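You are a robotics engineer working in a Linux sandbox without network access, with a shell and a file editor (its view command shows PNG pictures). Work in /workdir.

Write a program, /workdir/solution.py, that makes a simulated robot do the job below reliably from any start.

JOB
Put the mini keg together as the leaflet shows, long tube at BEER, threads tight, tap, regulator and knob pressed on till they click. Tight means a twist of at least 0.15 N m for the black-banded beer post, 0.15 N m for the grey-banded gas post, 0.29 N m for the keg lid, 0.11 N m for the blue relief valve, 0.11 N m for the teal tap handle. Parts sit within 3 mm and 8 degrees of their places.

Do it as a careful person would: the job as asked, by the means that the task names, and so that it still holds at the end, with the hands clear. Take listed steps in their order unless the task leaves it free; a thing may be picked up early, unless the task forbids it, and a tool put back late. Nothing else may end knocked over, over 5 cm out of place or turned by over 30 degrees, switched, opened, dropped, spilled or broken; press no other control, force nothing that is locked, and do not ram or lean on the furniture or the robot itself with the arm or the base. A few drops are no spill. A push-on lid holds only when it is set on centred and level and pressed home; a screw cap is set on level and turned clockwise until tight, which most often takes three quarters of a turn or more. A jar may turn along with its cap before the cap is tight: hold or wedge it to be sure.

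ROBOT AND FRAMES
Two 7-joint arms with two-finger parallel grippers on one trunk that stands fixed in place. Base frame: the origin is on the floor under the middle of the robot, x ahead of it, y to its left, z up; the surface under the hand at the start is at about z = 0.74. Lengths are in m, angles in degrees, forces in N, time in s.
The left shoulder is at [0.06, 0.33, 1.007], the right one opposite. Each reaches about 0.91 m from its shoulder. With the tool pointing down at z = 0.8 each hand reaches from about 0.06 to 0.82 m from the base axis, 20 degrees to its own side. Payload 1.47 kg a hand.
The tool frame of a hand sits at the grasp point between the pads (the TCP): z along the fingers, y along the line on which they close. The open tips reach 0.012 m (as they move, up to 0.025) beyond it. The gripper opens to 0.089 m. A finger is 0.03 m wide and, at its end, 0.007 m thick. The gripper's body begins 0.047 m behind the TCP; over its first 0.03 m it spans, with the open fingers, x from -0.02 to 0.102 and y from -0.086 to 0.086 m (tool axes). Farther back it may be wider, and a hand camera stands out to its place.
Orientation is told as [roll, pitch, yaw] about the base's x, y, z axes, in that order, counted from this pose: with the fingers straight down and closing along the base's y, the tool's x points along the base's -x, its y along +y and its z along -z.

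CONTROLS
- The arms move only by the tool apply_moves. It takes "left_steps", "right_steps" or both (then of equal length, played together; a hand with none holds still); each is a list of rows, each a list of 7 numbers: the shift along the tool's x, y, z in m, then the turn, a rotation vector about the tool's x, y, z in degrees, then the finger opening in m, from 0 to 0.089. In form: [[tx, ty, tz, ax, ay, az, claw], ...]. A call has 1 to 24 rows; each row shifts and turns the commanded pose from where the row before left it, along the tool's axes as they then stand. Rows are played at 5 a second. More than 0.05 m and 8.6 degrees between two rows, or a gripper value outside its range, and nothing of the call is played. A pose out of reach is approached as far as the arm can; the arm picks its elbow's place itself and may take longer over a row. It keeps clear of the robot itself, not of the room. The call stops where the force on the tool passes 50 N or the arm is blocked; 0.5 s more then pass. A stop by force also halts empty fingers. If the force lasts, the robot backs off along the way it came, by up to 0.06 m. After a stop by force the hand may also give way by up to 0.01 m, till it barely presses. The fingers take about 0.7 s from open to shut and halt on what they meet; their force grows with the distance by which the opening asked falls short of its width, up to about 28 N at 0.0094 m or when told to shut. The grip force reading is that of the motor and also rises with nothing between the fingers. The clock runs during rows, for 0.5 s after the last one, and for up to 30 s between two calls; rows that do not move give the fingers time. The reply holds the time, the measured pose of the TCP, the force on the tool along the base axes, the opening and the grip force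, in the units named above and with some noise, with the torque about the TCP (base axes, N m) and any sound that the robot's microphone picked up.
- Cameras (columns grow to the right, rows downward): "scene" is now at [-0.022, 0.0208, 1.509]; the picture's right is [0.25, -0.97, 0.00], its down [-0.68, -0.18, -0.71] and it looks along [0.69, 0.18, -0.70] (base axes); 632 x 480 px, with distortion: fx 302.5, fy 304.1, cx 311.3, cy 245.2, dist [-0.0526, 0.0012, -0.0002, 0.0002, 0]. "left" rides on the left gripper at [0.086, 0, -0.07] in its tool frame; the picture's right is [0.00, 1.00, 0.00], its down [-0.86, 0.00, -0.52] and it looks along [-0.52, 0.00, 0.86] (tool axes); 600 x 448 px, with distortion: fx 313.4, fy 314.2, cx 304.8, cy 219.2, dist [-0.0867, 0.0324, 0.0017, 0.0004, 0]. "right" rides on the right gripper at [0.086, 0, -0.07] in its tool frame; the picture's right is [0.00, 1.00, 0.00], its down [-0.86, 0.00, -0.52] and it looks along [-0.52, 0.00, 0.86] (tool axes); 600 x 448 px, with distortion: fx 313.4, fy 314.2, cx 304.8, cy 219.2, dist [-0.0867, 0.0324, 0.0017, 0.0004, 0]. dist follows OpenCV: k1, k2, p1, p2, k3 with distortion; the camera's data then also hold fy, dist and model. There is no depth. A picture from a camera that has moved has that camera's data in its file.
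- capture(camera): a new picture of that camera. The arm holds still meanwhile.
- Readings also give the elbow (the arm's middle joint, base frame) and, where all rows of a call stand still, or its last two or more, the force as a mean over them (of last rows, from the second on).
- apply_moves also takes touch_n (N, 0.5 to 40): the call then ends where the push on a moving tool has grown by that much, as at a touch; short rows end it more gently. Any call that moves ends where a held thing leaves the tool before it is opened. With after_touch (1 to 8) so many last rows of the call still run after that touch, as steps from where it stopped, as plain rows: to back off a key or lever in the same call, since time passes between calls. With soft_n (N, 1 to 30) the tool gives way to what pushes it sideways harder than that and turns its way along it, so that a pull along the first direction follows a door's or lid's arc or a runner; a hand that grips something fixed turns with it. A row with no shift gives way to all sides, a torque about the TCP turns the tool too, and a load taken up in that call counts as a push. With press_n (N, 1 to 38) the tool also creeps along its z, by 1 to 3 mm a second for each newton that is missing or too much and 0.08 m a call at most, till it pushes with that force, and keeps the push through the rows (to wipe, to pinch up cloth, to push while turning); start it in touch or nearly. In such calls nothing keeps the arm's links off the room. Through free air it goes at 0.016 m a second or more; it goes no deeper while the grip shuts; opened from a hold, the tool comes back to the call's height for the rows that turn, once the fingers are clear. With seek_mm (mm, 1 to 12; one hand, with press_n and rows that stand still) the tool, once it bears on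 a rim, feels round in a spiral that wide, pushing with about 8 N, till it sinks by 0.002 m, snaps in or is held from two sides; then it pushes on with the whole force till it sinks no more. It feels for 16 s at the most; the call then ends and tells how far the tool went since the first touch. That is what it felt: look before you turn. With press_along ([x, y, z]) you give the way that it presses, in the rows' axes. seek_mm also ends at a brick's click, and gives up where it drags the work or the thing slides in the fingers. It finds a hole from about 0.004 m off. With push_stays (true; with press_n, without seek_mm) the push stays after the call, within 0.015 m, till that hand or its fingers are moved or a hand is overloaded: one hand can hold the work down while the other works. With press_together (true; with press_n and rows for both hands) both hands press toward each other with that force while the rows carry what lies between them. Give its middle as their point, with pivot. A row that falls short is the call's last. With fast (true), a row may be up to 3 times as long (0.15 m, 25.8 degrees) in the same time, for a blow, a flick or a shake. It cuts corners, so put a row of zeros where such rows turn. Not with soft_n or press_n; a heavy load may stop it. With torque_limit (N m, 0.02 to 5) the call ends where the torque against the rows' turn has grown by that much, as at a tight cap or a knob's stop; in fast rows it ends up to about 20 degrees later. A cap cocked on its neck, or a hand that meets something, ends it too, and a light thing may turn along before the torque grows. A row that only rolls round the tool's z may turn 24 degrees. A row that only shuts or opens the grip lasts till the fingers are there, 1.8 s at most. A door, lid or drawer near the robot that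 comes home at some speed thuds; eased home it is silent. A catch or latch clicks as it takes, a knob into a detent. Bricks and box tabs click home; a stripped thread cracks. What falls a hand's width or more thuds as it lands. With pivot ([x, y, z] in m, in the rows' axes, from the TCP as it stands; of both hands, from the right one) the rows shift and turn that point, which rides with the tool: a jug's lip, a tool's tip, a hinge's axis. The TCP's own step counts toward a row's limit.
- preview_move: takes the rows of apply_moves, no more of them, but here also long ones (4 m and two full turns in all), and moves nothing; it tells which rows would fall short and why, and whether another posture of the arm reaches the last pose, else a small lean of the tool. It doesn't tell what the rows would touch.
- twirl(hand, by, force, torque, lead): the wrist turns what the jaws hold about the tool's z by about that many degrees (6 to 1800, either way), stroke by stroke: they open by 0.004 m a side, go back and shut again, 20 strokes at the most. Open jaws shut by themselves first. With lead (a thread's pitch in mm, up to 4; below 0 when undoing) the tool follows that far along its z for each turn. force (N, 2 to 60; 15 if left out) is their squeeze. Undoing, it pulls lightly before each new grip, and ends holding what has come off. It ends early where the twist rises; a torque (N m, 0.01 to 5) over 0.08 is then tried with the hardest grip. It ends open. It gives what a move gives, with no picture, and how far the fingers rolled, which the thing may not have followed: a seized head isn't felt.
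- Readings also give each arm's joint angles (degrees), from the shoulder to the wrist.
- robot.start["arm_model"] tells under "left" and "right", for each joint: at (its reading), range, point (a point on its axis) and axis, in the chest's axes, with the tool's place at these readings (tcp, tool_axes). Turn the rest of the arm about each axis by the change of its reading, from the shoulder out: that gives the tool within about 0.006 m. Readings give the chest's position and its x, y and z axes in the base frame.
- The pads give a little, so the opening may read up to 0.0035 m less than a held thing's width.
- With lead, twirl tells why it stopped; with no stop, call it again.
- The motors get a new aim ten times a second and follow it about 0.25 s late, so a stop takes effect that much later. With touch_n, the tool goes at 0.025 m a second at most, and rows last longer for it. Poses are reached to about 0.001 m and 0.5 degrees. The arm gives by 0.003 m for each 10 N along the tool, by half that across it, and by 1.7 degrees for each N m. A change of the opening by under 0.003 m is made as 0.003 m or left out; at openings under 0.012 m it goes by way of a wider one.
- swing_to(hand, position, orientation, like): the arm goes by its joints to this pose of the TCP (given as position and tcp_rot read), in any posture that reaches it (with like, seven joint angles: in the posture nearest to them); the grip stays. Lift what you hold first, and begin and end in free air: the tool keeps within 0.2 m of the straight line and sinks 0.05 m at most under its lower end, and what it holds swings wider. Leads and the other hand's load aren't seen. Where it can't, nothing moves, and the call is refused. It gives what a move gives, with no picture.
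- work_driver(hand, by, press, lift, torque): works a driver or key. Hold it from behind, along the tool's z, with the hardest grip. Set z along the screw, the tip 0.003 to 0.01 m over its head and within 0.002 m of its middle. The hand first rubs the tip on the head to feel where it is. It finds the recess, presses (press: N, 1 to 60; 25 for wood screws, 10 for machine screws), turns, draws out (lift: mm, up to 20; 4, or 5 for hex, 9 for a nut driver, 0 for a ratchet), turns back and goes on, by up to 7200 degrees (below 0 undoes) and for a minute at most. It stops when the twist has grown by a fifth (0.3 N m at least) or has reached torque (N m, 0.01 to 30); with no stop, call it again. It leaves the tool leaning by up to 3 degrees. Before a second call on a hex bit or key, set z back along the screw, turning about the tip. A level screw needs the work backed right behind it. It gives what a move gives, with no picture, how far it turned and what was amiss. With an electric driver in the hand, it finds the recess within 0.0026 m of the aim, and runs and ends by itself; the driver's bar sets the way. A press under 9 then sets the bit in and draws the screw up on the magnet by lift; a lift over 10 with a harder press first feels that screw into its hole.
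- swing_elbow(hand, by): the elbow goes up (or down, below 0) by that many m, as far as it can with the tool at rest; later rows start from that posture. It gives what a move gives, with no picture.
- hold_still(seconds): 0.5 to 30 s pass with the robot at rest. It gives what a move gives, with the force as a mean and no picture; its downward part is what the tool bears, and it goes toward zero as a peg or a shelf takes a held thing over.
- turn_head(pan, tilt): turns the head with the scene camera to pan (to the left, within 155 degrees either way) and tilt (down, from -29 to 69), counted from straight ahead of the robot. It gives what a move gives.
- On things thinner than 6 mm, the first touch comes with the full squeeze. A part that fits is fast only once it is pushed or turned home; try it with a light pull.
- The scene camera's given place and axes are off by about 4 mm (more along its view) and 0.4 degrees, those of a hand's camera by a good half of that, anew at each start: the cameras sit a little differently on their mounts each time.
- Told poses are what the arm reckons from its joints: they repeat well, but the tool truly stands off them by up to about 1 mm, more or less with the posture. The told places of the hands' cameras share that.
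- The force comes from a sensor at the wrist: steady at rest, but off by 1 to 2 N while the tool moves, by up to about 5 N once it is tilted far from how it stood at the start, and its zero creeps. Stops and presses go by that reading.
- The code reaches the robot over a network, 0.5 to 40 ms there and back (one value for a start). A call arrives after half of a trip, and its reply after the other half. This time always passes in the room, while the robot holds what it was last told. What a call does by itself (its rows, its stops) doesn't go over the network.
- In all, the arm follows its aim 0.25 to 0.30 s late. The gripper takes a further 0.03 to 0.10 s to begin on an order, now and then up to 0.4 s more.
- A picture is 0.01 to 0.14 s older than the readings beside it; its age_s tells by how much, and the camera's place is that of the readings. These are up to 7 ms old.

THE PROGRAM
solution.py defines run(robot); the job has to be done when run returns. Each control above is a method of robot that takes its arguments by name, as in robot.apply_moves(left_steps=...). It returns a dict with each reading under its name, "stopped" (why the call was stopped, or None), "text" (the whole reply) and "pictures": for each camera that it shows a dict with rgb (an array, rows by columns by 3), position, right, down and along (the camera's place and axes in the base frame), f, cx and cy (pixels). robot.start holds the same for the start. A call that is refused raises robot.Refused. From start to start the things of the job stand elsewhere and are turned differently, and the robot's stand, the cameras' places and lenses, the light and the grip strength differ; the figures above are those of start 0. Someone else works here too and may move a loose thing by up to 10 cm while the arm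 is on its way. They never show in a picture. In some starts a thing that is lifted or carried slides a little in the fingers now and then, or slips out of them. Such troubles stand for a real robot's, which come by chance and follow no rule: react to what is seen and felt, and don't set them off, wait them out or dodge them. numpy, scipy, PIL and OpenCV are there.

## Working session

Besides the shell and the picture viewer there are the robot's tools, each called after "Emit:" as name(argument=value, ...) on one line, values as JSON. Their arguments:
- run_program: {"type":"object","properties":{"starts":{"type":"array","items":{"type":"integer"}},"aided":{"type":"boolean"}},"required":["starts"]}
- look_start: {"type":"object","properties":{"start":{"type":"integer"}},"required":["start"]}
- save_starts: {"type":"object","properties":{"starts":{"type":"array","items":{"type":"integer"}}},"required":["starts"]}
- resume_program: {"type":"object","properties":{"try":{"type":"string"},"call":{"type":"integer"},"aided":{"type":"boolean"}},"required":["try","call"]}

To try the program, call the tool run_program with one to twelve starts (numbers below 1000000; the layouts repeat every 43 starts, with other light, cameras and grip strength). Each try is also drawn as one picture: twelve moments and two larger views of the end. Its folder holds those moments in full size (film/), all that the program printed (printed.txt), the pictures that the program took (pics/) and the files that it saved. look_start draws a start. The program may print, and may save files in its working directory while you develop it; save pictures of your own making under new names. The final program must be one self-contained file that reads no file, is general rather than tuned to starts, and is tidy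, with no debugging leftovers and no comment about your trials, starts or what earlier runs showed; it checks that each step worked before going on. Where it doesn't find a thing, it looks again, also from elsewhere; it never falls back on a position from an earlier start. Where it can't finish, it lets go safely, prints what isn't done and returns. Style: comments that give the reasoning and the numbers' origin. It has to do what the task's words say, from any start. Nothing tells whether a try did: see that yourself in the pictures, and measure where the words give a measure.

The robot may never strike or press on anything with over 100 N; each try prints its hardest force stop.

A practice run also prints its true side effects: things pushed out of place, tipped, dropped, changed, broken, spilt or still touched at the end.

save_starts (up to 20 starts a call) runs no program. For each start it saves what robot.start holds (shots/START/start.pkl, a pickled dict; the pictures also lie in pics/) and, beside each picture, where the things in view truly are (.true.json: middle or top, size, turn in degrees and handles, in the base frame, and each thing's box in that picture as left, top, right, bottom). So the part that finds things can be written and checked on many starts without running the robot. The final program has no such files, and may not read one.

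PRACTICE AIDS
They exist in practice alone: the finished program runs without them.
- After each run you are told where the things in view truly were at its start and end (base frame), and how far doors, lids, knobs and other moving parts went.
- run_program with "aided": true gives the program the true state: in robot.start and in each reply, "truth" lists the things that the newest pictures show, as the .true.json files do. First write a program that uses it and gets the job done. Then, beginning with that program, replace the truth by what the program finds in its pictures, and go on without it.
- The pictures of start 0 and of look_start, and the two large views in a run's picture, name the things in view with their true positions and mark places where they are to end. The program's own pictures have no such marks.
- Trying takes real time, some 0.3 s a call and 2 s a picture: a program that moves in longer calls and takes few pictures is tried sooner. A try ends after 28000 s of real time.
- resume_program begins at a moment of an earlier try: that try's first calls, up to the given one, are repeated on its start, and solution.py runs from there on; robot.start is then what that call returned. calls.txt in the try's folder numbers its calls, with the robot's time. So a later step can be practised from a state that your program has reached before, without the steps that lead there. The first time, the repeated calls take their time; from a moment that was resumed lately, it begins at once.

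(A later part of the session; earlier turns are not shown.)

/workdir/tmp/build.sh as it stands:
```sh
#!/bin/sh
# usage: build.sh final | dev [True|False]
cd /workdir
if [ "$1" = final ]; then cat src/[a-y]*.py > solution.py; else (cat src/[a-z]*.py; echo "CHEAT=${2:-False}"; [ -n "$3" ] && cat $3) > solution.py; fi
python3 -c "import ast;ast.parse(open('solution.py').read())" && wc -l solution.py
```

```bash
cd /workdir; cat src/z_dev.py; cat tmp/x2.py; cat tmp/x2a.py | head -20
```

```text
# ============================== development only ==============================
import re, pickle, time, traceback, builtins, os
np.set_printoptions(precision=4, suppress=True, linewidth=200)
NAMES={'long dip tube':'long tube','short dip tube':'short tube','poppet':'poppet','grey-banded gas post':'gas post','black-banded beer post':'beer post','lid gasket':'gasket','keg lid':'lid','blue relief valve':'valve','black beer tap':'tap','grey gas regulator':'regulator','teal tap handle':'handle','yellow pressure knob':'knob'}
class DEV: job=None; n=0; calls=0; t=0; tag=''; truth=None; T={}; log=None; cheat=False; surveys=0; most=8; pressed=False; turned=0
def note(*a):
    if DEV.log is None: DEV.log=open('log.txt','w')
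    builtins.print(*a,file=DEV.log,flush=True)
def print(*a): note('!!',*a); builtins.print('t%.0f'%DEV.t,*a)
def truefoot(t):
    n=NAMES[t['name']]; c=np.array(t['centre']); off={'tap':0.016,'regulator':0.0045}.get(n,0)
    return at_height(c-off*level(np.array(t['yaw']-90.)),t['foot_top_z'][0])
class Spy:
    def __init__(s,r): s.r=r; s.start=r.start; s.Refused=r.Refused; s.last=r.start
    def __getattr__(s,name):
        def f(**k):
            out=getattr(s.r,name)(**k); DEV.calls+=1
            if name=='capture':
                c=k['camera']; p=dict(out['pictures'][c]); DEV.n+=1; DEV.truth=out.get('truth'); j=DEV.job
                a=[a for a in j.arms if a.side==c]
                fr=[f.name for f in traceback.extract_stack()[:-1] if f.name not in('look','f','wrapped')][-1]
                p.update(cam=c,tag=fr+' '+(j.steps[0].kind if j.steps else ''),truth=DEV.truth,call=DEV.calls,read={kk:v for kk,v in {**s.last,**out}.items() if kk not in('pictures','truth')},
                         keg=j.keg.place.copy(),todo=len(j.steps),leaflet=j.room.leaflet.place.copy(),mount=a[0].mount.copy() if a else None,cast=a[0].cast.copy() if a else None,
                         held=a and a[0].held and (a[0].held.kind,a[0].held.foot.copy(),a[0].held.axis.copy(),a[0].held.nose),lowest=j.move and j.move.hold.lowest,
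                         loose=[(q.kind,q.foot.copy(),q.axis.copy(),q.nose) for q in j.room.loose],stand=j.room.stand)
                pickle.dump(p,open('p%03d.pkl'%DEV.n,'wb')); note('#%d   pic %03d %s'%(DEV.calls,DEV.n,p['tag']))
                return out
            s.last=out; DEV.t=out['t']; h=k.get('hand') or ('left' if 'left_steps' in k else 'right')
            extra=[l for l in out['text'].split('\n') if not l.startswith(('left','right','chest','head','t:','truth','stopped'))]
            R=Rotation.from_euler('xyz',out[h+'_tcp_rot'],degrees=True).as_matrix()*[-1,1,-1]
            fr=[f.name for f in traceback.extract_stack()[:-1] if f.name not in('call','send','play','line','stay','f','wrapped')][-1]
            note('#%d t%.1f %s %s n%d'%(DEV.calls,out['t'],h[0],fr if name=='apply_moves' else name,len(k.get(h+'_steps',[]))),','.join('%s=%s'%(kk[:6],np.round(np.array(v,float),2)) for kk,v in k.items() if 'steps' not in kk and kk not in('hand','press_along') and v is not False),
                 '%.4f %.4f %.4f'%tuple(out[h+'_position']),'h%.1f t%.1f'%(wrap(bearing(R[:,1])+90),np.degrees(np.arctan2(R[2,0],-R[2,2]))),'F%.1f,%.1f,%.1f'%tuple(out[h+'_contact_force']),'T%.2f,%.2f,%.2f'%tuple(out[h+'_wrist_torque']) if fr in('tighten','press','stroke') else '','g%.1f/%.0f'%(out[h+'_finger_gap']*1000,out[h+'_gripper_force']),
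                 'q3=%.0f q7=%.0f'%(out[h+'_joint angles'][2],out[h+'_joint angles'][6]),re.sub(r' \(\w+ hand\)|stopped in |the force on the tool changed by as much as was asked|; the commanded.*','',out['stopped'] or '')[:110],*[e[:200] for e in extra])
            return out
        return f
def true_pieces(truth):
    return [(Piece(NAMES[t['name']],truefoot(t),UP,level(t['yaw']-90.) if NAMES[t['name']] in NOSES else None),t) for t in truth or [] if t['name'] in NAMES]
def boxmid(q): return q.middle+(0 if q.nose is None else q.nose*{'tap':0.016,'regulator':0.0045}[q.kind])
def wrap_method(cls,name,after=None,before=None):
    old=getattr(cls,name)
    def wrapped(self,*a,**k):
        if before: before(self,*a)
        r=old(self,*a,**k)
        if after:
            o=after(self,r,*a)
            if o is not None: r=o
        return r
    setattr(cls,name,wrapped)
_look=Arm.look
def look(self):
    v=_look(self); v.truth=DEV.truth; return v
Arm.look=look
def after_stock(job,r,views):
    T={}
    for v in views:
        for p,t in true_pieces(v.truth): T[(p.kind,tuple(t['centre']))]=(p,t)
    want=[s.kind for s in job.steps]; good=[]
    for p,t in T.values():
        if p.kind not in want or (min(apart(p.foot,job.keg.site(s,0)) for s in(BEER,MIDDLE,GAS))<0.01 and t['tilt']<30 and p.foot[2]>0.76): continue
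        if t['tilt']>8:
            m=[q for q in job.room.loose if q.kind==p.kind and (not q.upright or t['tilt']<30) and np.linalg.norm(boxmid(q)-t['centre'])<0.007]
            print('LYING',p.kind,t['centre'],t['tilt'],'found' if m else 'MISSED'); good+=m[:1]; continue
        m=[q for q in job.room.loose if q.kind==p.kind and q.upright and np.linalg.norm(q.middle-p.middle)<0.006 and (p.nose is None or p.nose@q.nose>0.96)]
        if not m and DEV.cheat!=2: print('MISSED',p.kind,(p.foot-job.keg.site(0,0)).round(3))
        good.append(m[0] if m else p)
    if T and DEV.cheat: job.room.loose=good; job.room.stand=[] if DEV.surveys==0 else job.room.stand; job.room.note_stand()
    note('stock',[(q.kind,q.foot.round(3).tolist(),round(q.lean)) for q in job.room.loose],'keg',job.keg.place,'leaflet',job.room.leaflet.place)
_stock=Job.take_stock
def take_stock(job,views):
    if DEV.cheat!=2: _stock(job,views)
    else: job.room.loose=[]
    after_stock(job,None,views)
Job.take_stock=take_stock
def before_survey(job):
    DEV.surveys+=1
    if DEV.surveys>DEV.most: raise RuntimeError('dev stop')
wrap_method(Job,'survey',None,before_survey)
wrap_method(Job,'catch_thread',lambda j,r,*a: note('      CAUGHT',r))
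def after_tight(j,r,arm,hold,step,foot,*a): note('      TIGHT',r,step.kind,'%.3f'%arm.twist(foot),'turned %.0f'%DEV.turned)
wrap_method(Job,'tighten',after_tight)
def before_stroke(j,arm,*a): DEV.h0=arm.pose[3]
def after_stroke(j,r,arm,*a): DEV.turned+=DEV.h0-arm.pose[3]
wrap_method(Job,'stroke',after_stroke,before_stroke)
_do=Job.do
def do(job,step):
    DEV.turned=0; DEV.pressed=False
    if DEV.cheat and step.site in getattr(DEV,'skip',[]) and step.kind in ('tap','regulator','handle','knob','valve'): return print('SKIP',step.kind)
    try: _do(job,step)
    except Skip:
        print('SKIP',step.kind)
        if step.kind in('gas post','beer post','lid','tap','regulator'): DEV.skip=getattr(DEV,'skip',[])+[step.site]
Job.do=do
class Skip(Exception): pass
def before_fetch(job,step):
    if DEV.cheat and not any(p.kind==step.kind for p in job.room.loose): raise Skip
wrap_method(Job,'fetch',None,before_fetch)
_confirm=Job.confirm
def confirm(job,view,piece):
    r=_confirm(job,view,piece)
    if r: return r
    c=[(p,t) for p,t in true_pieces(view.truth) if p.kind==piece.kind]
    near=[p for p,t in c if t['tilt']<5 and apart(p.foot,piece.foot)<0.008]
    if near: print('CONFIRM FAILED',piece.kind)
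    if DEV.cheat and near: return near[0]
Job.confirm=confirm
def after_confirm(job,r,view,piece):
    c=[(p,t) for p,t in true_pieces(view.truth) if p.kind==piece.kind]
    if c and r:
        p,t=min(c,key=lambda c:apart(c[0].foot,piece.foot))
        if not piece.upright: return note('      confirm lying',((boxmid(r)-t['centre'])*1000).round(1),'heading %.0f lean %.0f'%(r.heading,r.lean),t['yaw'],t['tilt'])
        note('      confirm err',((r.foot-p.foot)*1000).round(1),'nose',None if p.nose is None else wrap(bearing(r.nose)-bearing(p.nose)).round(),'moved',(apart(p.foot,piece.foot)*1000).round())
        if apart(r.foot,p.foot)>0.003 or (p.nose is not None and p.nose@r.nose<0.99):
            print('BAD CONFIRM',p.kind)
            if DEV.cheat and t['tilt']<5: return p
wrap_method(Job,'confirm',after_confirm)
def after_plan(room,m,piece,step):
    if not m: return print('no plan',piece.kind,(piece.foot-room.keg.site(0,0)).round(3))
    note('== plan',piece.kind,m.arm.side,'cost %.1f tilt %.0f width %.0f'%(m.cost,m.hold.tilt,(m.hold.width or 0)*1000),'pick',m.pick,'place',m.place)
wrap_method(Room,'plan',after_plan)
def after_set(job,r,arm,hold,step,*a): note('      SET',r,'aim err',(tool_axes(arm.pose[3],0.).T@(DEV.target-arm.load.foot)*1000).round(1)[:2],'foot z %.4f'%arm.load.foot[2])
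wrap_method(Job,'set_on',after_set)
def before_sight(job,arm,hold,step): DEV.f0=hold.piece.foot.copy(); DEV.k0=job.keg.place.copy()
def after_sight(job,r,arm,hold,step):
    DEV.target=job.keg.site(step.site,DECK) if r is None else r; e=''
    for p,t in true_pieces(DEV.truth):
        if p.kind==step.kind and np.linalg.norm(np.array(t['centre'])-arm.load.middle)<0.04:
            e='true-believed %s tilt %s'%((tool_axes(arm.pose[3],0.).T@(p.middle-arm.load.middle)*[1000,1000,-1000]).round(1),t['tilt'])
    note('      sight: in hand moved',((hold.piece.foot-DEV.f0)*1000).round(1),'lean %.1f %.1f'%(hold.tilt-arm.pose[4],np.degrees(hold.piece.axis[1])),'keg moved',((job.keg.place-DEV.k0)*1000).round(1)[:2],'site',None if r is None else ((r-job.keg.site(step.site,r[2]))*1000).round(1)[:2],e)
wrap_method(Job,'sight',after_sight,before_sight)
def after_view(job,r,*a):
    k=[t for t in DEV.truth or [] if t['name']=='mini keg']
    note('      keg',job.keg.place,*(['err',((job.keg.place-k[0]['centre'])*1000).round(1)[:2],'yaw',k[0]['yaw']] if k else []))
wrap_method(Job,'view_keg',after_view)
def after_check(job,r,step):
    e=None
    for p,t in true_pieces(DEV.truth):
        if p.kind==step.kind and apart(p.foot,job.keg.site(step.site,0))<0.03 and p.foot[2]>0.76:
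            e=(p.foot-job.keg.site(step.site,step.home))*1000
            note('      TRUE',e.round(1),'tilt',t['tilt'],'yaw',t['yaw'])
            if abs(e[2])>1.6 or t['tilt']>3: (note if step.kind=='gasket' and not DEV.pressed else print)('NOT HOME',step.kind,e.round(1),t['tilt'])
    note('      CHECK',step.kind,r and ((r.foot-job.keg.site(step.site,step.home))*1000).round(1),np.round(getattr(job.keg,'seen',0),2))
    if e is not None and not r: print('NOT SEEN',step.kind)
wrap_method(Job,'inspect',after_check)
def after_finish(j,r,step,piece): DEV.pressed=True; note('      FINISH',step.kind,r)
wrap_method(Job,'finish',after_finish)
_init=Job.__init__
def init(self,robot): _init(self,robot); DEV.job=self
Job.__init__=init
_run=run
def run(robot):
    t0=time.time(); DEV.cheat=CHEAT
    try: _run(Spy(robot))
    except Exception: note(traceback.format_exc()); builtins.print(traceback.format_exc()[-400:] if 'dev stop' not in traceback.format_exc() else 'dev stop')
    builtins.print('real %.0f cpu %.0f'%(time.time()-t0,time.process_time()))

# ---- drop bench
DEV.rng=np.random.default_rng(); DEV.drop=None; DEV.dropped=set(); DEV.failed=[]
_take=Job.take
def take(job,move):
    n=len(job.steps)
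    if move.piece.kind in DROPS and n not in DEV.dropped:
        DEV.dropped.add(n); DEV.drop=int(DEV.rng.choice([2,3,4,5,6,7,8,9,10,12,14]))
    _take(job,move)
Job.take=take
_send=Arm.send
def send(arm,frames,claws=None,**o):
    if DEV.drop is not None and arm.held:
        k=min(DEV.drop,len(frames)); DEV.drop-=len(frames)
        if DEV.drop<=0 or o.get('touch_n') or len(frames)>6 and arm.position[2]>0.9:
            DEV.drop=None; kind=arm.held.kind; arm.held=None
            fr=frames[:k]+[frames[min(k,len(frames)-1)]]*2
            _send(arm,fr,[0.0]*k+[arm.gap+0.005]*2,free=True)
            print('DROP',kind,arm.position.round(2)); raise Mishap('dropped')
    return _send(arm,frames,claws,**o)
Arm.send=send
def do(job,step):
    DEV.turned=0; DEV.pressed=False; DEV.surveys=0; DEV.most=3; t0=DEV.t
    if step.site in DEV.failed: return print('SKIP',step.kind)
    try:
        _do(job,step)
        if len(job.steps) in DEV.dropped: print('OK',step.kind,'%.0fs'%(DEV.t-t0))
    except (Mishap,RuntimeError) as e:
        print('FAILED',step.kind,e); job.let_go()
        if step.kind not in('gasket','valve','handle','knob'): DEV.failed.append(step.site)
    if len(job.steps)<=LAST: raise RuntimeError('dev stop')
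Job.do=do

# ---- drop bench
DEV.rng=np.random.default_rng(); DEV.drop=None; DEV.dropped=set(); DEV.failed=[]
_take=Job.take
def take(job,move):
    n=len(job.steps)
    if move.piece.kind in DROPS and n not in DEV.dropped:
        DEV.dropped.add(n); DEV.drop=int(DEV.rng.choice([2,3,4,5,6,7,8,9,10,12,14]))
    _take(job,move)
Job.take=take
_send=Arm.send
def send(arm,frames,claws=None,**o):
    if DEV.drop is not None and arm.held:
        k=min(DEV.drop,len(frames)); DEV.drop-=len(frames)
        if DEV.drop<=0 or o.get('touch_n') or len(frames)>6 and arm.position[2]>0.9:
            DEV.drop=None; kind=arm.held.kind; arm.held=None
            fr=frames[:k]+[frames[min(k,len(frames)-1)]]*2
            _send(arm,fr,[0.0]*k+[arm.gap+0.005]*2,free=True)
            print('DROP',kind,arm.position.round(2)); raise Mishap('dropped')
    return _send(arm,frames,claws,**o)
```

```bash
cd /workdir; cat tmp/dev.py; echo ------; cat tmp/t42.py; echo ------; cat tmp/t40.py; echo -----; cat tmp/t36.py; echo ----; tail -3 tmp/x2a.py; tail -3 tmp/x2b.py
```

```text
import pickle,glob,sys,re,time
for _f in sorted(glob.glob('/workdir/src/[a-y]*_*.py')): exec(open(_f).read())
np.set_printoptions(precision=4,suppress=True,linewidth=200)
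NAMES={'long dip tube':'long tube','short dip tube':'short tube','poppet':'poppet','grey-banded gas post':'gas post','black-banded beer post':'beer post','lid gasket':'gasket','keg lid':'lid','blue relief valve':'valve','black beer tap':'tap','grey gas regulator':'regulator','teal tap handle':'handle','yellow pressure knob':'knob'}
def load(run,pat=''):
    out=[]
    for f in sorted(glob.glob(glob.glob('/workdir/runs/%s'%run)[0]+'/p[0-9]*.pkl')):
        p=pickle.load(open(f,'rb')); p['no']=f[-7:-4]
        if re.search(pat,p['no']+' '+p['tag']): out.append(p)
    return out
def truefoot(t):
    n=NAMES[t['name']]; c=np.array(t['centre']); off={'tap':0.016,'regulator':0.0045}.get(n,0)
    return at_height(c-off*level(np.array(t['yaw']-90.)),t['foot_top_z'][0])
def crop(v,shape,foot,axis=UP,size=260,half=None,draw=True,label=''):
    axis=np.array(axis,float); mid=foot+axis*shape.height/2; c=v.project(mid); d=np.linalg.norm(mid-v.position)
    half=half or 1.25*np.hypot(shape.radius,shape.height/2)/d*v.focal[0]+4; k=size/2/half
    M=np.array([[k,0,size/2-k*c[0]],[0,k,size/2-k*c[1]]]); im=cv2.warpAffine(v.rgb,M,(size,size),flags=cv2.INTER_CUBIC)
    im=(255*np.clip(im/max(np.percentile(im,98),60),0,1)**0.8).astype(np.uint8)
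    if draw:
      for idx,fr,(P,T,*_) in v.frames(shape,foot[None],axis[None],True):
        for q in v.project(foot+P@fr[0]): cv2.circle(im,tuple(int(x) for x in np.round(16*(k*(q-c)+size/2))),8,(255,0,255),-1,cv2.LINE_AA,4)
    cv2.putText(im,label,(2,12),0,0.4,(255,255,0)); return im
def sheet(ims,cols,name='a'):
    ims=list(ims)
    while len(ims)%cols: ims.append(ims[0]*0)
    cv2.imwrite('/workdir/tmp/%s.png'%name,np.vstack([np.hstack(ims[i:i+cols]) for i in range(0,len(ims),cols)])[...,::-1])
def local(v,shape,foot,r=0.008,axis=UP):
    for rad,st,fine in ((r,0.0007,False),(0.0012,0.0003,True),(0.0003,0.0001,True)):
        F=foot+square_grid(rad,st); s,_=v.match(shape,F,axis,fine); foot=F[s.argmax()]
    return foot,s.max()
def kegtruth(ps):
    for p in ps:
        for t in p['truth'] or []:
            if t['name']=='mini keg': return np.array([*t['centre'][:2],0.9])
def calib(ps,k,shapes=None,verbose=False):
    vs=[View(p) for p in ps]; S=shapes or (PORT,NECK,PORT); mount=np.zeros(6); kp=np.array([k[0],k[1],0.])
    pts=lambda kp:[np.array([kp[0],kp[1],0.9])+s*0.068*level(np.array(90+kp[2])) for s in (-1,0,1)]
    for it in range(2):
        obs=[]
        for v in vs:
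            v.remount(mount)
            for i,(sh,f) in enumerate(zip(S,pts(kp))):
                g,s=local(v,sh,f,0.009 if it==0 else 0.002); px=v.project(g+UP*sh.height)
                if s>0.25 and 10<px[0]<590 and 10<px[1]<(270 if abs(px[0]-300)<60 else 330): obs.append((v,i,px,s))
        def res(x):
            r=[]
            for v,i,px,s in obs:
                v.remount(x[:6]); r+=list((v.project(pts(x[6:])[i]+UP*S[i].height)-px)/0.5)
            return np.r_[r,x[:3]/0.003,x[3:6]/0.005]
        o=least_squares(res,np.r_[mount,kp],x_scale=[.001]*8+[.1],loss='soft_l1'); mount,kp=o.x[:6],o.x[6:]
    r=res(o.x)[:-6]*0.5
    if verbose: print('mount',mount*1000,'keg',(kp[:2]-k[:2])*1000,'%.2f'%kp[2],'n',len(obs),'rms %.2f'%r.std(),'s',np.round([o_[3] for o_ in obs],2))
    return mount,kp,vs
def frame_of(rpy): return Rotation.from_euler('xyz', rpy, degrees=True).as_matrix() @ np.diag([-1.,1,-1])
def handview(p,m):
    r=p['read']; h=p['cam']; R=frame_of(r[h+'_tcp_rot']); v=View(p,m,(np.array(r[h+"_position"]),R))
    for b in finger_boxes(r[h+'_finger_gap']): v.hide(corners(b+np.array([[-1],[1]])*0.001)@R.T+r[h+'_position'])
    return v
def alltruth(ps):
    T={}
    for p in ps:
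        for t in p['truth']:
            if t['name'] in NAMES: T[(t['name'],tuple(t['centre']))]=t
    return list(T.values())
def keg_at(p):
    k=Keg(); k.place=p['keg'].copy()
    for st in STEPS[:len(STEPS)-p['todo']]:
        k.add(st)
    return k
def overlay(v,items,c,half,size=400,label='',gamma=0.7):
    k=size/2/half; M=np.array([[k,0,size/2-k*c[0]],[0,k,size/2-k*c[1]]]); im=cv2.warpAffine(v.rgb,M,(size,size),flags=cv2.INTER_CUBIC)
    im=(255*np.clip(im/max(np.percentile(im,98),60),0,1)**gamma).astype(np.uint8)
    for shape,foot,axis,*col in items:
      for idx,fr,(P,T,*_) in v.frames(shape,foot[None],np.array(axis)[None],True):
        for q in v.project(foot+P@fr[0]): cv2.circle(im,tuple(int(x) for x in np.round(16*(k*(q-c)+size/2))),8,col[0] if col else (255,0,255),-1,cv2.LINE_AA,4)
    cv2.putText(im,label,(2,12),0,0.45,(255,255,0)); return im

def recal(run,ps=None):
    """mounts as the present code would find them"""
    import os
    f='/workdir/tmp/mount_%s.pkl'%run
    if os.path.exists(f): return pickle.load(open(f,'rb'))
    ps=ps or load(run); out={}
    for side in('right','left'):
        mine=[p for p in ps if p['cam']==side][:7]; vs=[handview(p,np.zeros(6)) for p in mine]; k=Keg(); k.place=mine[3]['keg'].copy()
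        out[side]=k.calibrate(vs[:3],finger_tip(vs[3:])); out[side+'keg']=k.place
    pickle.dump(out,open(f,'wb')); return out

def cal(run,ps=None):
    """mount and cast per side, keg place"""
    import os
    f='/workdir/tmp/cal_%s.pkl'%run
    if os.path.exists(f): return pickle.load(open(f,'rb'))
    ps=ps or load(run); out={}
    for side in('right','left'):
        mine=[p for p in ps if p['cam']==side][:7]; vs=[handview(p,np.zeros(6)) for p in mine]; k=Keg(); k.place=mine[3]['keg'].copy()
        m=k.calibrate(vs[:3],finger_tip(vs[3:])); out[side]=(m,k.cast(vs[:3])); out['keg']=k.place
    pickle.dump(out,open(f,'wb')); return out
def hv(p,C):
    v=handview(p,C[p['cam']][0]); v.cast=C[p['cam']][1]; v.truth=p['truth']; return v
def runs(pat):
    import os
    return [os.path.basename(r) for r in sorted(glob.glob('/workdir/runs/'+pat)) if os.path.exists(r+'/p015.pkl')]
------
exec(open('/workdir/tmp/dev.py').read())
import os
from multiprocessing import Pool
def boxmid(q): return q.middle+(0 if q.nose is None else q.nose*{'tap':0.016,'regulator':0.0045}[q.kind])
class R: start=None
def sets(run,ps):
    hand=[p for p in ps if p['cam']!='scene']
    yield 'first',hand[:14]
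    rest=hand[14:]; cur=[]
    for p in rest+[None]:
        if p and p['tag'].startswith('sweep'): cur.append(p)
        else:
            if len(cur)>=8: yield cur[0]['no'],cur[:8]
            if len(cur)>=16: yield cur[0]['no']+'+',cur[:16]
            cur=[]
def job_for(run,ps,C,S):
    j=Job.__new__(Job); j.room=Room([]); j.keg=j.room.keg; last=S[-1]
    k=keg_at(last); j.keg.tops=k.tops if run<'025' or run>='027' else Keg().tops; j.keg.place=C['keg'] if S[0]['no']<'005' else last['keg']
    j.room.leaflet.place=ps[15]['leaflet'] if 'leaflet' in ps[15] else np.array([2.,0,0]); j.steps=STEPS[len(STEPS)-last['todo']:] if run<'025' or run>='027' else list(STEPS); j.room.fence()
    return j
def one(run):
    ps=load(run); C=cal(run,ps); out=[]; rows=[]
    for name,S in sets(run,ps):
        j=job_for(run,ps,C,S); vs=[hv(p,C) for p in S]; t0=time.time(); j.take_stock(vs); dt=time.time()-t0
        T={}
        for p in S:
            for t in p['truth']:
                if t['name'] in NAMES and NAMES[t['name']] in [s.kind for s in j.steps] and not(apart(np.array(t['centre']),j.keg.place)<0.1): T[(t['name'],tuple(np.round(t['centre'],2)))]=t
        T=list(T.values()); msg=[]
        def ok(q,t): return NAMES[t['name']]==q.kind and np.linalg.norm(boxmid(q)-t['centre'])<0.007 and abs(abs(q.lean)-t['tilt'])<25
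        for t in T:
            kind=NAMES[t['name']]; m=[q for q in j.room.loose if ok(q,t)]; sc=max([s for s,q in j.found if ok(q,t)],default=0)
            dn=wrap(bearing(m[0].nose)-t['yaw']+90) if m and m[0].nose is not None and t['tilt']<5 else 0
            rival=max([(s,q.kind,round(q.lean)) for s,q in j.found if np.linalg.norm(q.middle-t['centre'])<0.03 and not ok(q,t)],default=(0,'',0))
            rows.append((kind,t['tilt']>8,True,sc,dn))
            if not m or abs(dn)>6 or t['tilt']>8: msg.append('  %s %s tilt %d rel %s score %.2f nose %.0f rival %.2f %s %d'%('ok' if m else 'MISSED',kind,t['tilt'],(np.array(t['centre'])-j.keg.site(0,0.74)).round(3),sc,dn,*rival))
        for s,q in j.found:
            if not any(np.linalg.norm(q.middle-t['centre'])<0.04 for t in T):
                rows.append((q.kind,not q.upright,False,s,0))
                if q in j.room.loose or s>0.18: msg.append('  %s %s lean %d rel %s %.2f'%('FALSE' if q in j.room.loose else 'ghost',q.kind,q.lean,(q.middle-j.keg.site(0,0.74)).round(3),s))
        out.append('\n'.join(['%s %s %.0fs'%(run,name,dt)]+msg))
    return '\n'.join(out),rows
if __name__=='__main__':
    cv2.setNumThreads(1); rs=sum([runs(a) for a in sys.argv[1:]],[]); rows=[]
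    with Pool(2) as P:
        for o,r in P.imap(one,rs): print(o,flush=True); rows+=r
    for k in SHAPES:
        for ly in (False,True):
            a=sorted(r[3] for r in rows if r[:3]==(k,ly,True)); b=sorted(r[3] for r in rows if r[:3]==(k,ly,False))
            if a or b: print('%-10s %s'%(k,'lying' if ly else 'up   '),'true',np.round(a[:3],2),'med %.2f'%(np.median(a) if a else 0),'false',np.round(b[-3:],2))
------
exec(open('/workdir/tmp/dev.py').read())
import types
rows=[];ims=[]
KINDS=sys.argv[1].split(',')
for run in sum([runs(a) for a in sys.argv[2:]],[]):
    ps=load(run); C=cal(run,ps)
    for p in ps:
        if not p['tag'].startswith('approach') or not p['truth']: continue
        ts=[t for t in p['truth'] if t['name'] in NAMES and (t['tilt']<5 or t['tilt']>170)]
        if not ts: continue
        pos=np.array(p['read'][p['cam']+'_position'])
        t=min(ts,key=lambda t:np.linalg.norm(np.array(t['centre'])-pos))
        kind=NAMES[t['name']]
        if kind not in KINDS and KINDS!=['all']: continue
        if np.linalg.norm(np.array(t['centre'])-pos)>0.14 or apart(np.array(t['centre']),pos)>0.03: continue
        v=hv(p,C); j=Job.__new__(Job); j.keg=keg=keg_at(p)
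        f=truefoot(t); nose=level(t['yaw']-90.+6) if kind in NOSES else None
        q0=Piece(kind,f+[0.003,-0.002,0],UP,nose); s,_=refit([v],keg,q0,0.008,12)
        j.room=types.SimpleNamespace(loose=[q0] if f[2]<0.8 else []); v.rim=-1
        q=j.confirm(v,q0); none=q is None; q=q or q0
        e=apart(q.middle,np.array(t['centre']) if nose is None else f)*1000; de=0 if nose is None else wrap(bearing(q.nose)-t['yaw']+90)
        rows.append((kind,s,e,de,v.rim,t['tilt']))
        if none or e>2.5 or abs(de)>5 or abs(abs(q.lean)-t['tilt'])>10 or t['tilt']>170 or v.rim>0.25:
            print(run,p['no'],kind,'none' if none else '','s %.2f err %.1f nose %.0f lean %.0f true %.0f rim %.2f'%(s,e,de,q.lean,t['tilt'],v.rim))
            ims.append(overlay(v,list(q.solids()),v.project(q.middle),70,280,run+' '+p['no']))
for k in SHAPES:
    r=np.array([x[1:] for x in rows if x[0]==k])
    if len(r): print(k,len(r),'score min %.2f med %.2f'%(r[:,0].min(),np.median(r[:,0])),'err med %.1f max %.1f'%(np.median(r[:,1]),r[:,1].max()),r[:,2].round() if k in NOSES else '',np.sort(r[r[:,4]<5,3]).round(2)[-8:])
if ims: sheet(ims[:20],5)
-----
exec(open('/workdir/tmp/dev.py').read())
sys.path.insert(0,'tmp'); from lay import things
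class R: pass
def scene(st):
    T=things(st); k=[t for t in T if t['name']=='mini keg']
    r=R(); r.start=pickle.load(open('shots/%d/start.pkl'%st,'rb')); arms=[Arm(r,'right'),Arm(r,'left')]
    room=Room(arms); room.keg.place=np.array([*k[0]['centre'][:2],0.]); room.fence()
    f=room.leaflet.fit([View(r.start['pictures']['scene'])],room.keg.place+[0.215,0,0],0.064,12)
    for t in T:
        if t['name'] in NAMES:
            n=NAMES[t['name']]
            if not t['tilt']: room.loose.append(Piece(n,truefoot(t),UP,level(t['yaw']-90.) if n in NOSES else None))
    if st==21: room.loose.append(Piece('gas post',np.array([0.704,0.096,0.74]))); room.leaflet.place=np.array([0.7642,0.11,0.5])
    room.note_stand(); return room,f
def show(m): return '%s%.0f/%.1f'%(m.arm.side[0],m.hold.tilt,m.cost)+('C%.0f'%m.hold.skew if m.hold.width is None else 'p' if m.hold.width<0.009 else '')+('*' if m.goal.foot[2]<0.77 else '')
if __name__=='__main__':
  for st in map(int,sys.argv[1:]):
    room,f=scene(st); out=[]; t0=time.time()
    for step in STEPS:
        c=[p for p in room.loose if p.kind==step.kind]
        if c:
            m=room.plan(c[0],step)
            if not m:
                s=room.room_for(c[0]); out.append('!!%s %s shift %s'%(step.kind,(c[0].foot-room.keg.site(0,0))[:2],s and s[0]))
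                if s is not None: room.keg.place=room.keg.place+s[0]; m=room.plan(c[0],step); out.append(show(m) if m else "NONE")
            elif m.cost>6 or m.goal.foot[2]<0.77: out.append(step.kind+':'+show(m))
            room.loose.remove(c[0])
        else: out.append('(no %s)'%step.kind)
        room.keg.add(step)
    print(st,'L%.2f%s'%(f,(room.leaflet.place-room.keg_home*[1,1,0]).round(3)),room.keg_home[:2],'%.0fs'%(time.time()-t0),' '.join(out))
----
    if len(job.steps)<=LAST: raise RuntimeError('dev stop')
Job.do=do
DROPS=set(TOPPLERS); LAST=10
    if len(job.steps)<=LAST: raise RuntimeError('dev stop')
Job.do=do
DROPS=set(SHAPES)-set(TOPPLERS); LAST=0
```

```bash
cd /workdir; (python3 tmp/t42.py '034_*' > tmp/o42.txt 2>&1; python3 tmp/t40.py all '033_*' '034_*' > tmp/o40.txt 2>&1; ls shots > tmp/o36.txt;  python3 tmp/t36.py $(ls shots | sort -n | awk '$1<32') >> tmp/o36.txt 2>&1) > /dev/null 2>&1 &
sleep 420; cat tmp/o42.txt
```

```text
034_start20 first 27s
034_start20 030 11s
  ok gas post tilt 90 rel [-0.115 -0.061  0.012] score 0.38 nose 0 rival 0.21 beer post 93
034_start20 046 10s
  ok beer post tilt 90 rel [-0.177  0.033  0.012] score 0.40 nose 0 rival 0.05 tap 98
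034_start20 060 7s
  MISSED gasket tilt 180 rel [0.185 0.438 0.003] score 0.00 nose 0 rival 0.66 gasket 0
  ok regulator tilt 0 rel [ 0.128 -0.307  0.032] score 0.38 nose 7 rival 0.21 tap 0
034_start20 073 9s
034_start20 086 5s
  MISSED valve tilt 90 rel [ 0.004 -0.24   0.011] score 0.39 nose 0 rival 0.44 valve 0
034_start20 102 5s
  MISSED tap tilt 99 rel [ 0.236 -0.198  0.01 ] score 0.00 nose 0 rival 0.00  0
034_start20 102+ 11s
  MISSED tap tilt 99 rel [ 0.236 -0.198  0.01 ] score 0.00 nose 0 rival 0.00  0
  ok regulator tilt 0 rel [ 0.128 -0.308  0.032] score 0.43 nose 7 rival 0.24 tap 0
034_start20 120 4s
  MISSED tap tilt 99 rel [ 0.236 -0.198  0.01 ] score 0.00 nose 0 rival 0.00  0
  ok regulator tilt 0 rel [ 0.128 -0.308  0.032] score 0.41 nose 7 rival 0.19 tap 0
034_start20 120+ 12s
  MISSED tap tilt 99 rel [ 0.236 -0.198  0.01 ] score 0.00 nose 0 rival 0.00  0
034_start20 138 4s
  MISSED tap tilt 99 rel [ 0.236 -0.198  0.01 ] score 0.00 nose 0 rival 0.00  0
034_start20 138+ 11s
  MISSED tap tilt 99 rel [ 0.236 -0.198  0.01 ] score 0.00 nose 0 rival 0.00  0
034_start20 158 4s
  ok regulator tilt 93 rel [-0.058 -0.191  0.014] score 0.33 nose 0 rival 0.24 regulator 94
034_start20 174 0s
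034_start22 first 50s
034_start22 030 18s
034_start22 043 15s
034_start22 058 13s
034_start22 071 12s
034_start22 085 9s
  MISSED valve tilt 90 rel [-0.125 -0.33   0.011] score 0.44 nose 0 rival 0.45 valve 0
034_start22 101 11s
  ok tap tilt 99 rel [-0.057 -0.234  0.01 ] score 0.31 nose 0 rival 0.22 tap 98
034_start22 117 6s
  ok regulator tilt 74 rel [ 0.235 -0.413  0.02 ] score 0.31 nose 0 rival 0.16 regulator 94
034_start22 127 5s
  ok regulator tilt 73 rel [-0.172 -0.159  0.02 ] score 0.23 nose 0 rival 0.11 regulator 94
034_start22 127+ 14s
  ok regulator tilt 73 rel [-0.172 -0.159  0.02 ] score 0.25 nose 0 rival 0.15 regulator 94
034_start22 145 6s
  ok regulator tilt 73 rel [-0.172 -0.159  0.02 ] score 0.25 nose 0 rival 0.12 regulator 94
034_start22 145+ 14s
  ok regulator tilt 73 rel [-0.172 -0.159  0.02 ] score 0.27 nose 0 rival 0.15 regulator 94
034_start22 165 1s
  ok handle tilt 87 rel [-0.173 -0.041  0.012] score 0.56 nose 0 rival 0.19 handle 87
034_start22 176 1s
  ok handle tilt 87 rel [-0.146 -0.108  0.012] score 0.54 nose 0 rival 0.19 handle 87
034_start23 first 42s
034_start23 031 14s
034_start23 044 12s
034_start23 057 12s
  MISSED gasket tilt 180 rel [0.029 0.226 0.003] score 0.00 nose 0 rival 0.55 gasket 0
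034_start23 071 10s
034_start23 081 9s
034_start23 094 7s
034_start23 109 5s
034_start23 109+ 17s
034_start23 132 5s
034_start23 132+ 15s
034_start23 155 5s
034_start23 155+ 16s
034_start23 182 3s
034_start23 199 0s
034_start24 first 34s
034_start24 030 12s
034_start24 043 11s
  ok beer post tilt 90 rel [-0.029  0.143  0.012] score 0.40 nose 0 rival 0.21 beer post 0
034_start24 052 10s
  ok beer post tilt 90 rel [-0.089  0.3    0.012] score 0.40 nose 0 rival 0.07 tap 98
034_start24 067 9s
034_start24 081 8s
  MISSED lid tilt 180 rel [-0.129  0.025  0.009] score 0.00 nose 0 rival 0.49 lid 0
034_start24 098 5s
  MISSED valve tilt 180 rel [-0.137 -0.208  0.01 ] score 0.00 nose 0 rival 0.46 valve 0
034_start24 115 8s
  MISSED valve tilt 180 rel [-0.126 -0.226  0.01 ] score 0.00 nose 0 rival 0.44 valve 0
034_start24 132 6s
  MISSED valve tilt 180 rel [-0.147 -0.19   0.01 ] score 0.00 nose 0 rival 0.44 valve 0
034_start24 151 6s
  ok tap tilt 98 rel [ 0.143 -0.276  0.029] score 0.20 nose 0 rival 0.19 tap 98
  MISSED regulator tilt 0 rel [ 0.14  -0.318  0.032] score 0.00 nose 0 rival 0.22 regulator 0
034_start24 161 6s
  ok tap tilt 98 rel [ 0.143 -0.277  0.028] score 0.20 nose 0 rival 0.20 tap 98
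  MISSED regulator tilt 0 rel [ 0.14  -0.319  0.032] score 0.00 nose 0 rival 0.21 regulator 0
034_start24 171 6s
  MISSED tap tilt 98 rel [ 0.139 -0.272  0.028] score 0.21 nose 0 rival 0.18 tap 98
034_start24 171+ 14s
  MISSED tap tilt 98 rel [ 0.139 -0.272  0.028] score 0.18 nose 0 rival 0.17 tap 98
034_start24 191 4s
034_start24 201 4s
  ok regulator tilt 93 rel [ 0.118 -0.14   0.014] score 0.35 nose 0 rival 0.25 regulator 94
034_start24 210 4s
  ok regulator tilt 93 rel [-0.083 -0.185  0.014] score 0.36 nose 0 rival 0.27 regulator 94
034_start24 224 0s
  ok knob tilt 113 rel [-0.192 -0.242  0.014] score 0.31 nose 0 rival 0.25 knob 0
long tube  up    true [0.5  0.51 0.53] med 0.52 false [0.08 0.08 0.09]
long tube  lying true [] med 0.00 false [0.07 0.07 0.07]
short tube up    true [0.36 0.36 0.4 ] med 0.38 false []
short tube lying true [] med 0.00 false [0.09 0.1  0.1 ]
poppet     up    true [0.43 0.43 0.45] med 0.46 false [0.08 0.08 0.15]
poppet     lying true [] med 0.00 false [0.06 0.06 0.06]
gas post   up    true [0.36 0.38 0.39] med 0.39 false [0.12 0.12 0.13]
gas post   lying true [0.38] med 0.38 false [0.12 0.12 0.13]
beer post  up    true [0.38 0.39 0.39] med 0.40 false [0.12 0.13 0.13]
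beer post  lying true [0.4 0.4 0.4] med 0.40 false [0.12 0.12 0.13]
gasket     up    true [0.44 0.52 0.59] med 0.65 false [0.09 0.09 0.09]
gasket     lying true [0 0] med 0.00 false []
lid        up    true [0.54 0.55 0.55] med 0.59 false [0.16 0.16 0.16]
lid        lying true [0] med 0.00 false [0.17 0.17 0.17]
valve      up    true [0.53 0.53 0.53] med 0.59 false [0.02]
valve      lying true [0 0 0] med 0.00 false [0.03 0.03 0.03]
tap        up    true [0.28 0.33 0.36] med 0.40 false [0.05 0.06 0.06]
tap        lying true [0 0 0] med 0.00 false [0.07 0.08 0.08]
regulator  up    true [0.   0.   0.21] med 0.27 false [0.15 0.16 0.16]
regulator  lying true [0.23 0.25 0.25] med 0.29 false [0.17 0.17 0.17]
handle     up    true [0.47 0.47 0.48] med 0.55 false []
handle     lying true [0.54 0.56] med 0.55 false [0.14]
knob       up    true [0.44 0.45 0.45] med 0.54 false [0.05]
knob       lying true [0.31] med 0.31 false [0.08 0.08 0.08]
```

```bash
cd /workdir; sh tmp/build.sh dev False tmp/x2a.py; cat tmp/o40.txt
```

```text
2243 solution.py
033_start17 093 lid  s 0.21 err 1.8 nose 0 lean 180 true 180 rim -1.00
033_start17 148 lid  s 0.36 err 1.3 nose 0 lean 180 true 180 rim -1.00
033_start4 056 valve  s 0.45 err 0.2 nose 0 lean 180 true 180 rim -1.00
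033_start4 074 valve  s 0.44 err 0.4 nose 0 lean 180 true 180 rim -1.00
033_start4 092 valve  s 0.45 err 0.1 nose 0 lean 180 true 180 rim -1.00
033_start4 110 valve  s 0.45 err 0.2 nose 0 lean 180 true 180 rim -1.00
033_start4 128 valve  s 0.44 err 0.4 nose 0 lean 180 true 180 rim -1.00
033_start4 146 valve  s 0.46 err 0.7 nose 0 lean 180 true 180 rim -1.00
033_start4 164 valve  s 0.43 err 0.4 nose 0 lean 180 true 180 rim -1.00
033_start4 182 valve  s 0.44 err 0.2 nose 0 lean 180 true 180 rim -1.00
034_start20 068 gasket  s 0.58 err 0.8 nose 0 lean 0 true 180 rim -1.00
034_start20 100 tap  s 0.34 err 2.5 nose 0 lean 0 true 0 rim -1.00
034_start23 065 gasket  s 0.53 err 1.2 nose 0 lean 0 true 180 rim -1.00
034_start24 089 lid  s 0.27 err 0.8 nose 0 lean 180 true 180 rim -1.00
034_start24 090 lid  s 0.30 err 2.0 nose 0 lean 180 true 180 rim -1.00
034_start24 106 valve  s 0.48 err 0.9 nose 0 lean 180 true 180 rim -1.00
034_start24 123 valve  s 0.48 err 0.6 nose 0 lean 180 true 180 rim -1.00
034_start24 140 valve  s 0.49 err 0.6 nose 0 lean 180 true 180 rim -1.00
long tube 10 score min 0.42 med 0.47 err med 0.8 max 1.5  [-1. -1. -1. -1. -1. -1. -1. -1.]
short tube 10 score min 0.36 med 0.41 err med 0.9 max 1.7  [-1. -1. -1. -1. -1. -1. -1. -1.]
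poppet 20 score min 0.34 med 0.48 err med 0.9 max 1.6  [-1. -1. -1. -1. -1. -1. -1. -1.]
gas post 18 score min 0.34 med 0.48 err med 0.8 max 2.0  [-1. -1. -1. -1. -1. -1. -1. -1.]
beer post 21 score min 0.19 med 0.39 err med 0.8 max 2.0  [-1. -1. -1. -1. -1. -1. -1. -1.]
gasket 14 score min 0.53 med 0.58 err med 0.8 max 1.6  [-1. -1. -1. -1. -1. -1. -1. -1.]
lid 29 score min 0.06 med 0.47 err med 0.5 max 2.0  [-1. -1. -1. -1. -1. -1. -1. -1.]
valve 27 score min 0.43 med 0.57 err med 0.6 max 1.4  [-1. -1. -1. -1. -1. -1. -1. -1.]
tap 10 score min 0.29 med 0.35 err med 0.9 max 2.5 [-1.  1.  1.  0.  0.  1.  3.  3.  2. -1.] [-1. -1. -1. -1. -1. -1. -1. -1.]
regulator 14 score min 0.28 med 0.44 err med 0.6 max 1.5 [ 1.  0. -3. -1.  1.  2.  0.  1.  1.  0. -2.  0. -1. -1.] [-1. -1. -1. -1. -1. -1. -1. -1.]
handle 7 score min 0.42 med 0.51 err med 1.4 max 1.8  [-1. -1. -1. -1. -1. -1. -1.]
knob 10 score min 0.44 med 0.52 err med 1.0 max 1.4  [-1. -1. -1. -1. -1. -1. -1. -1.]
```

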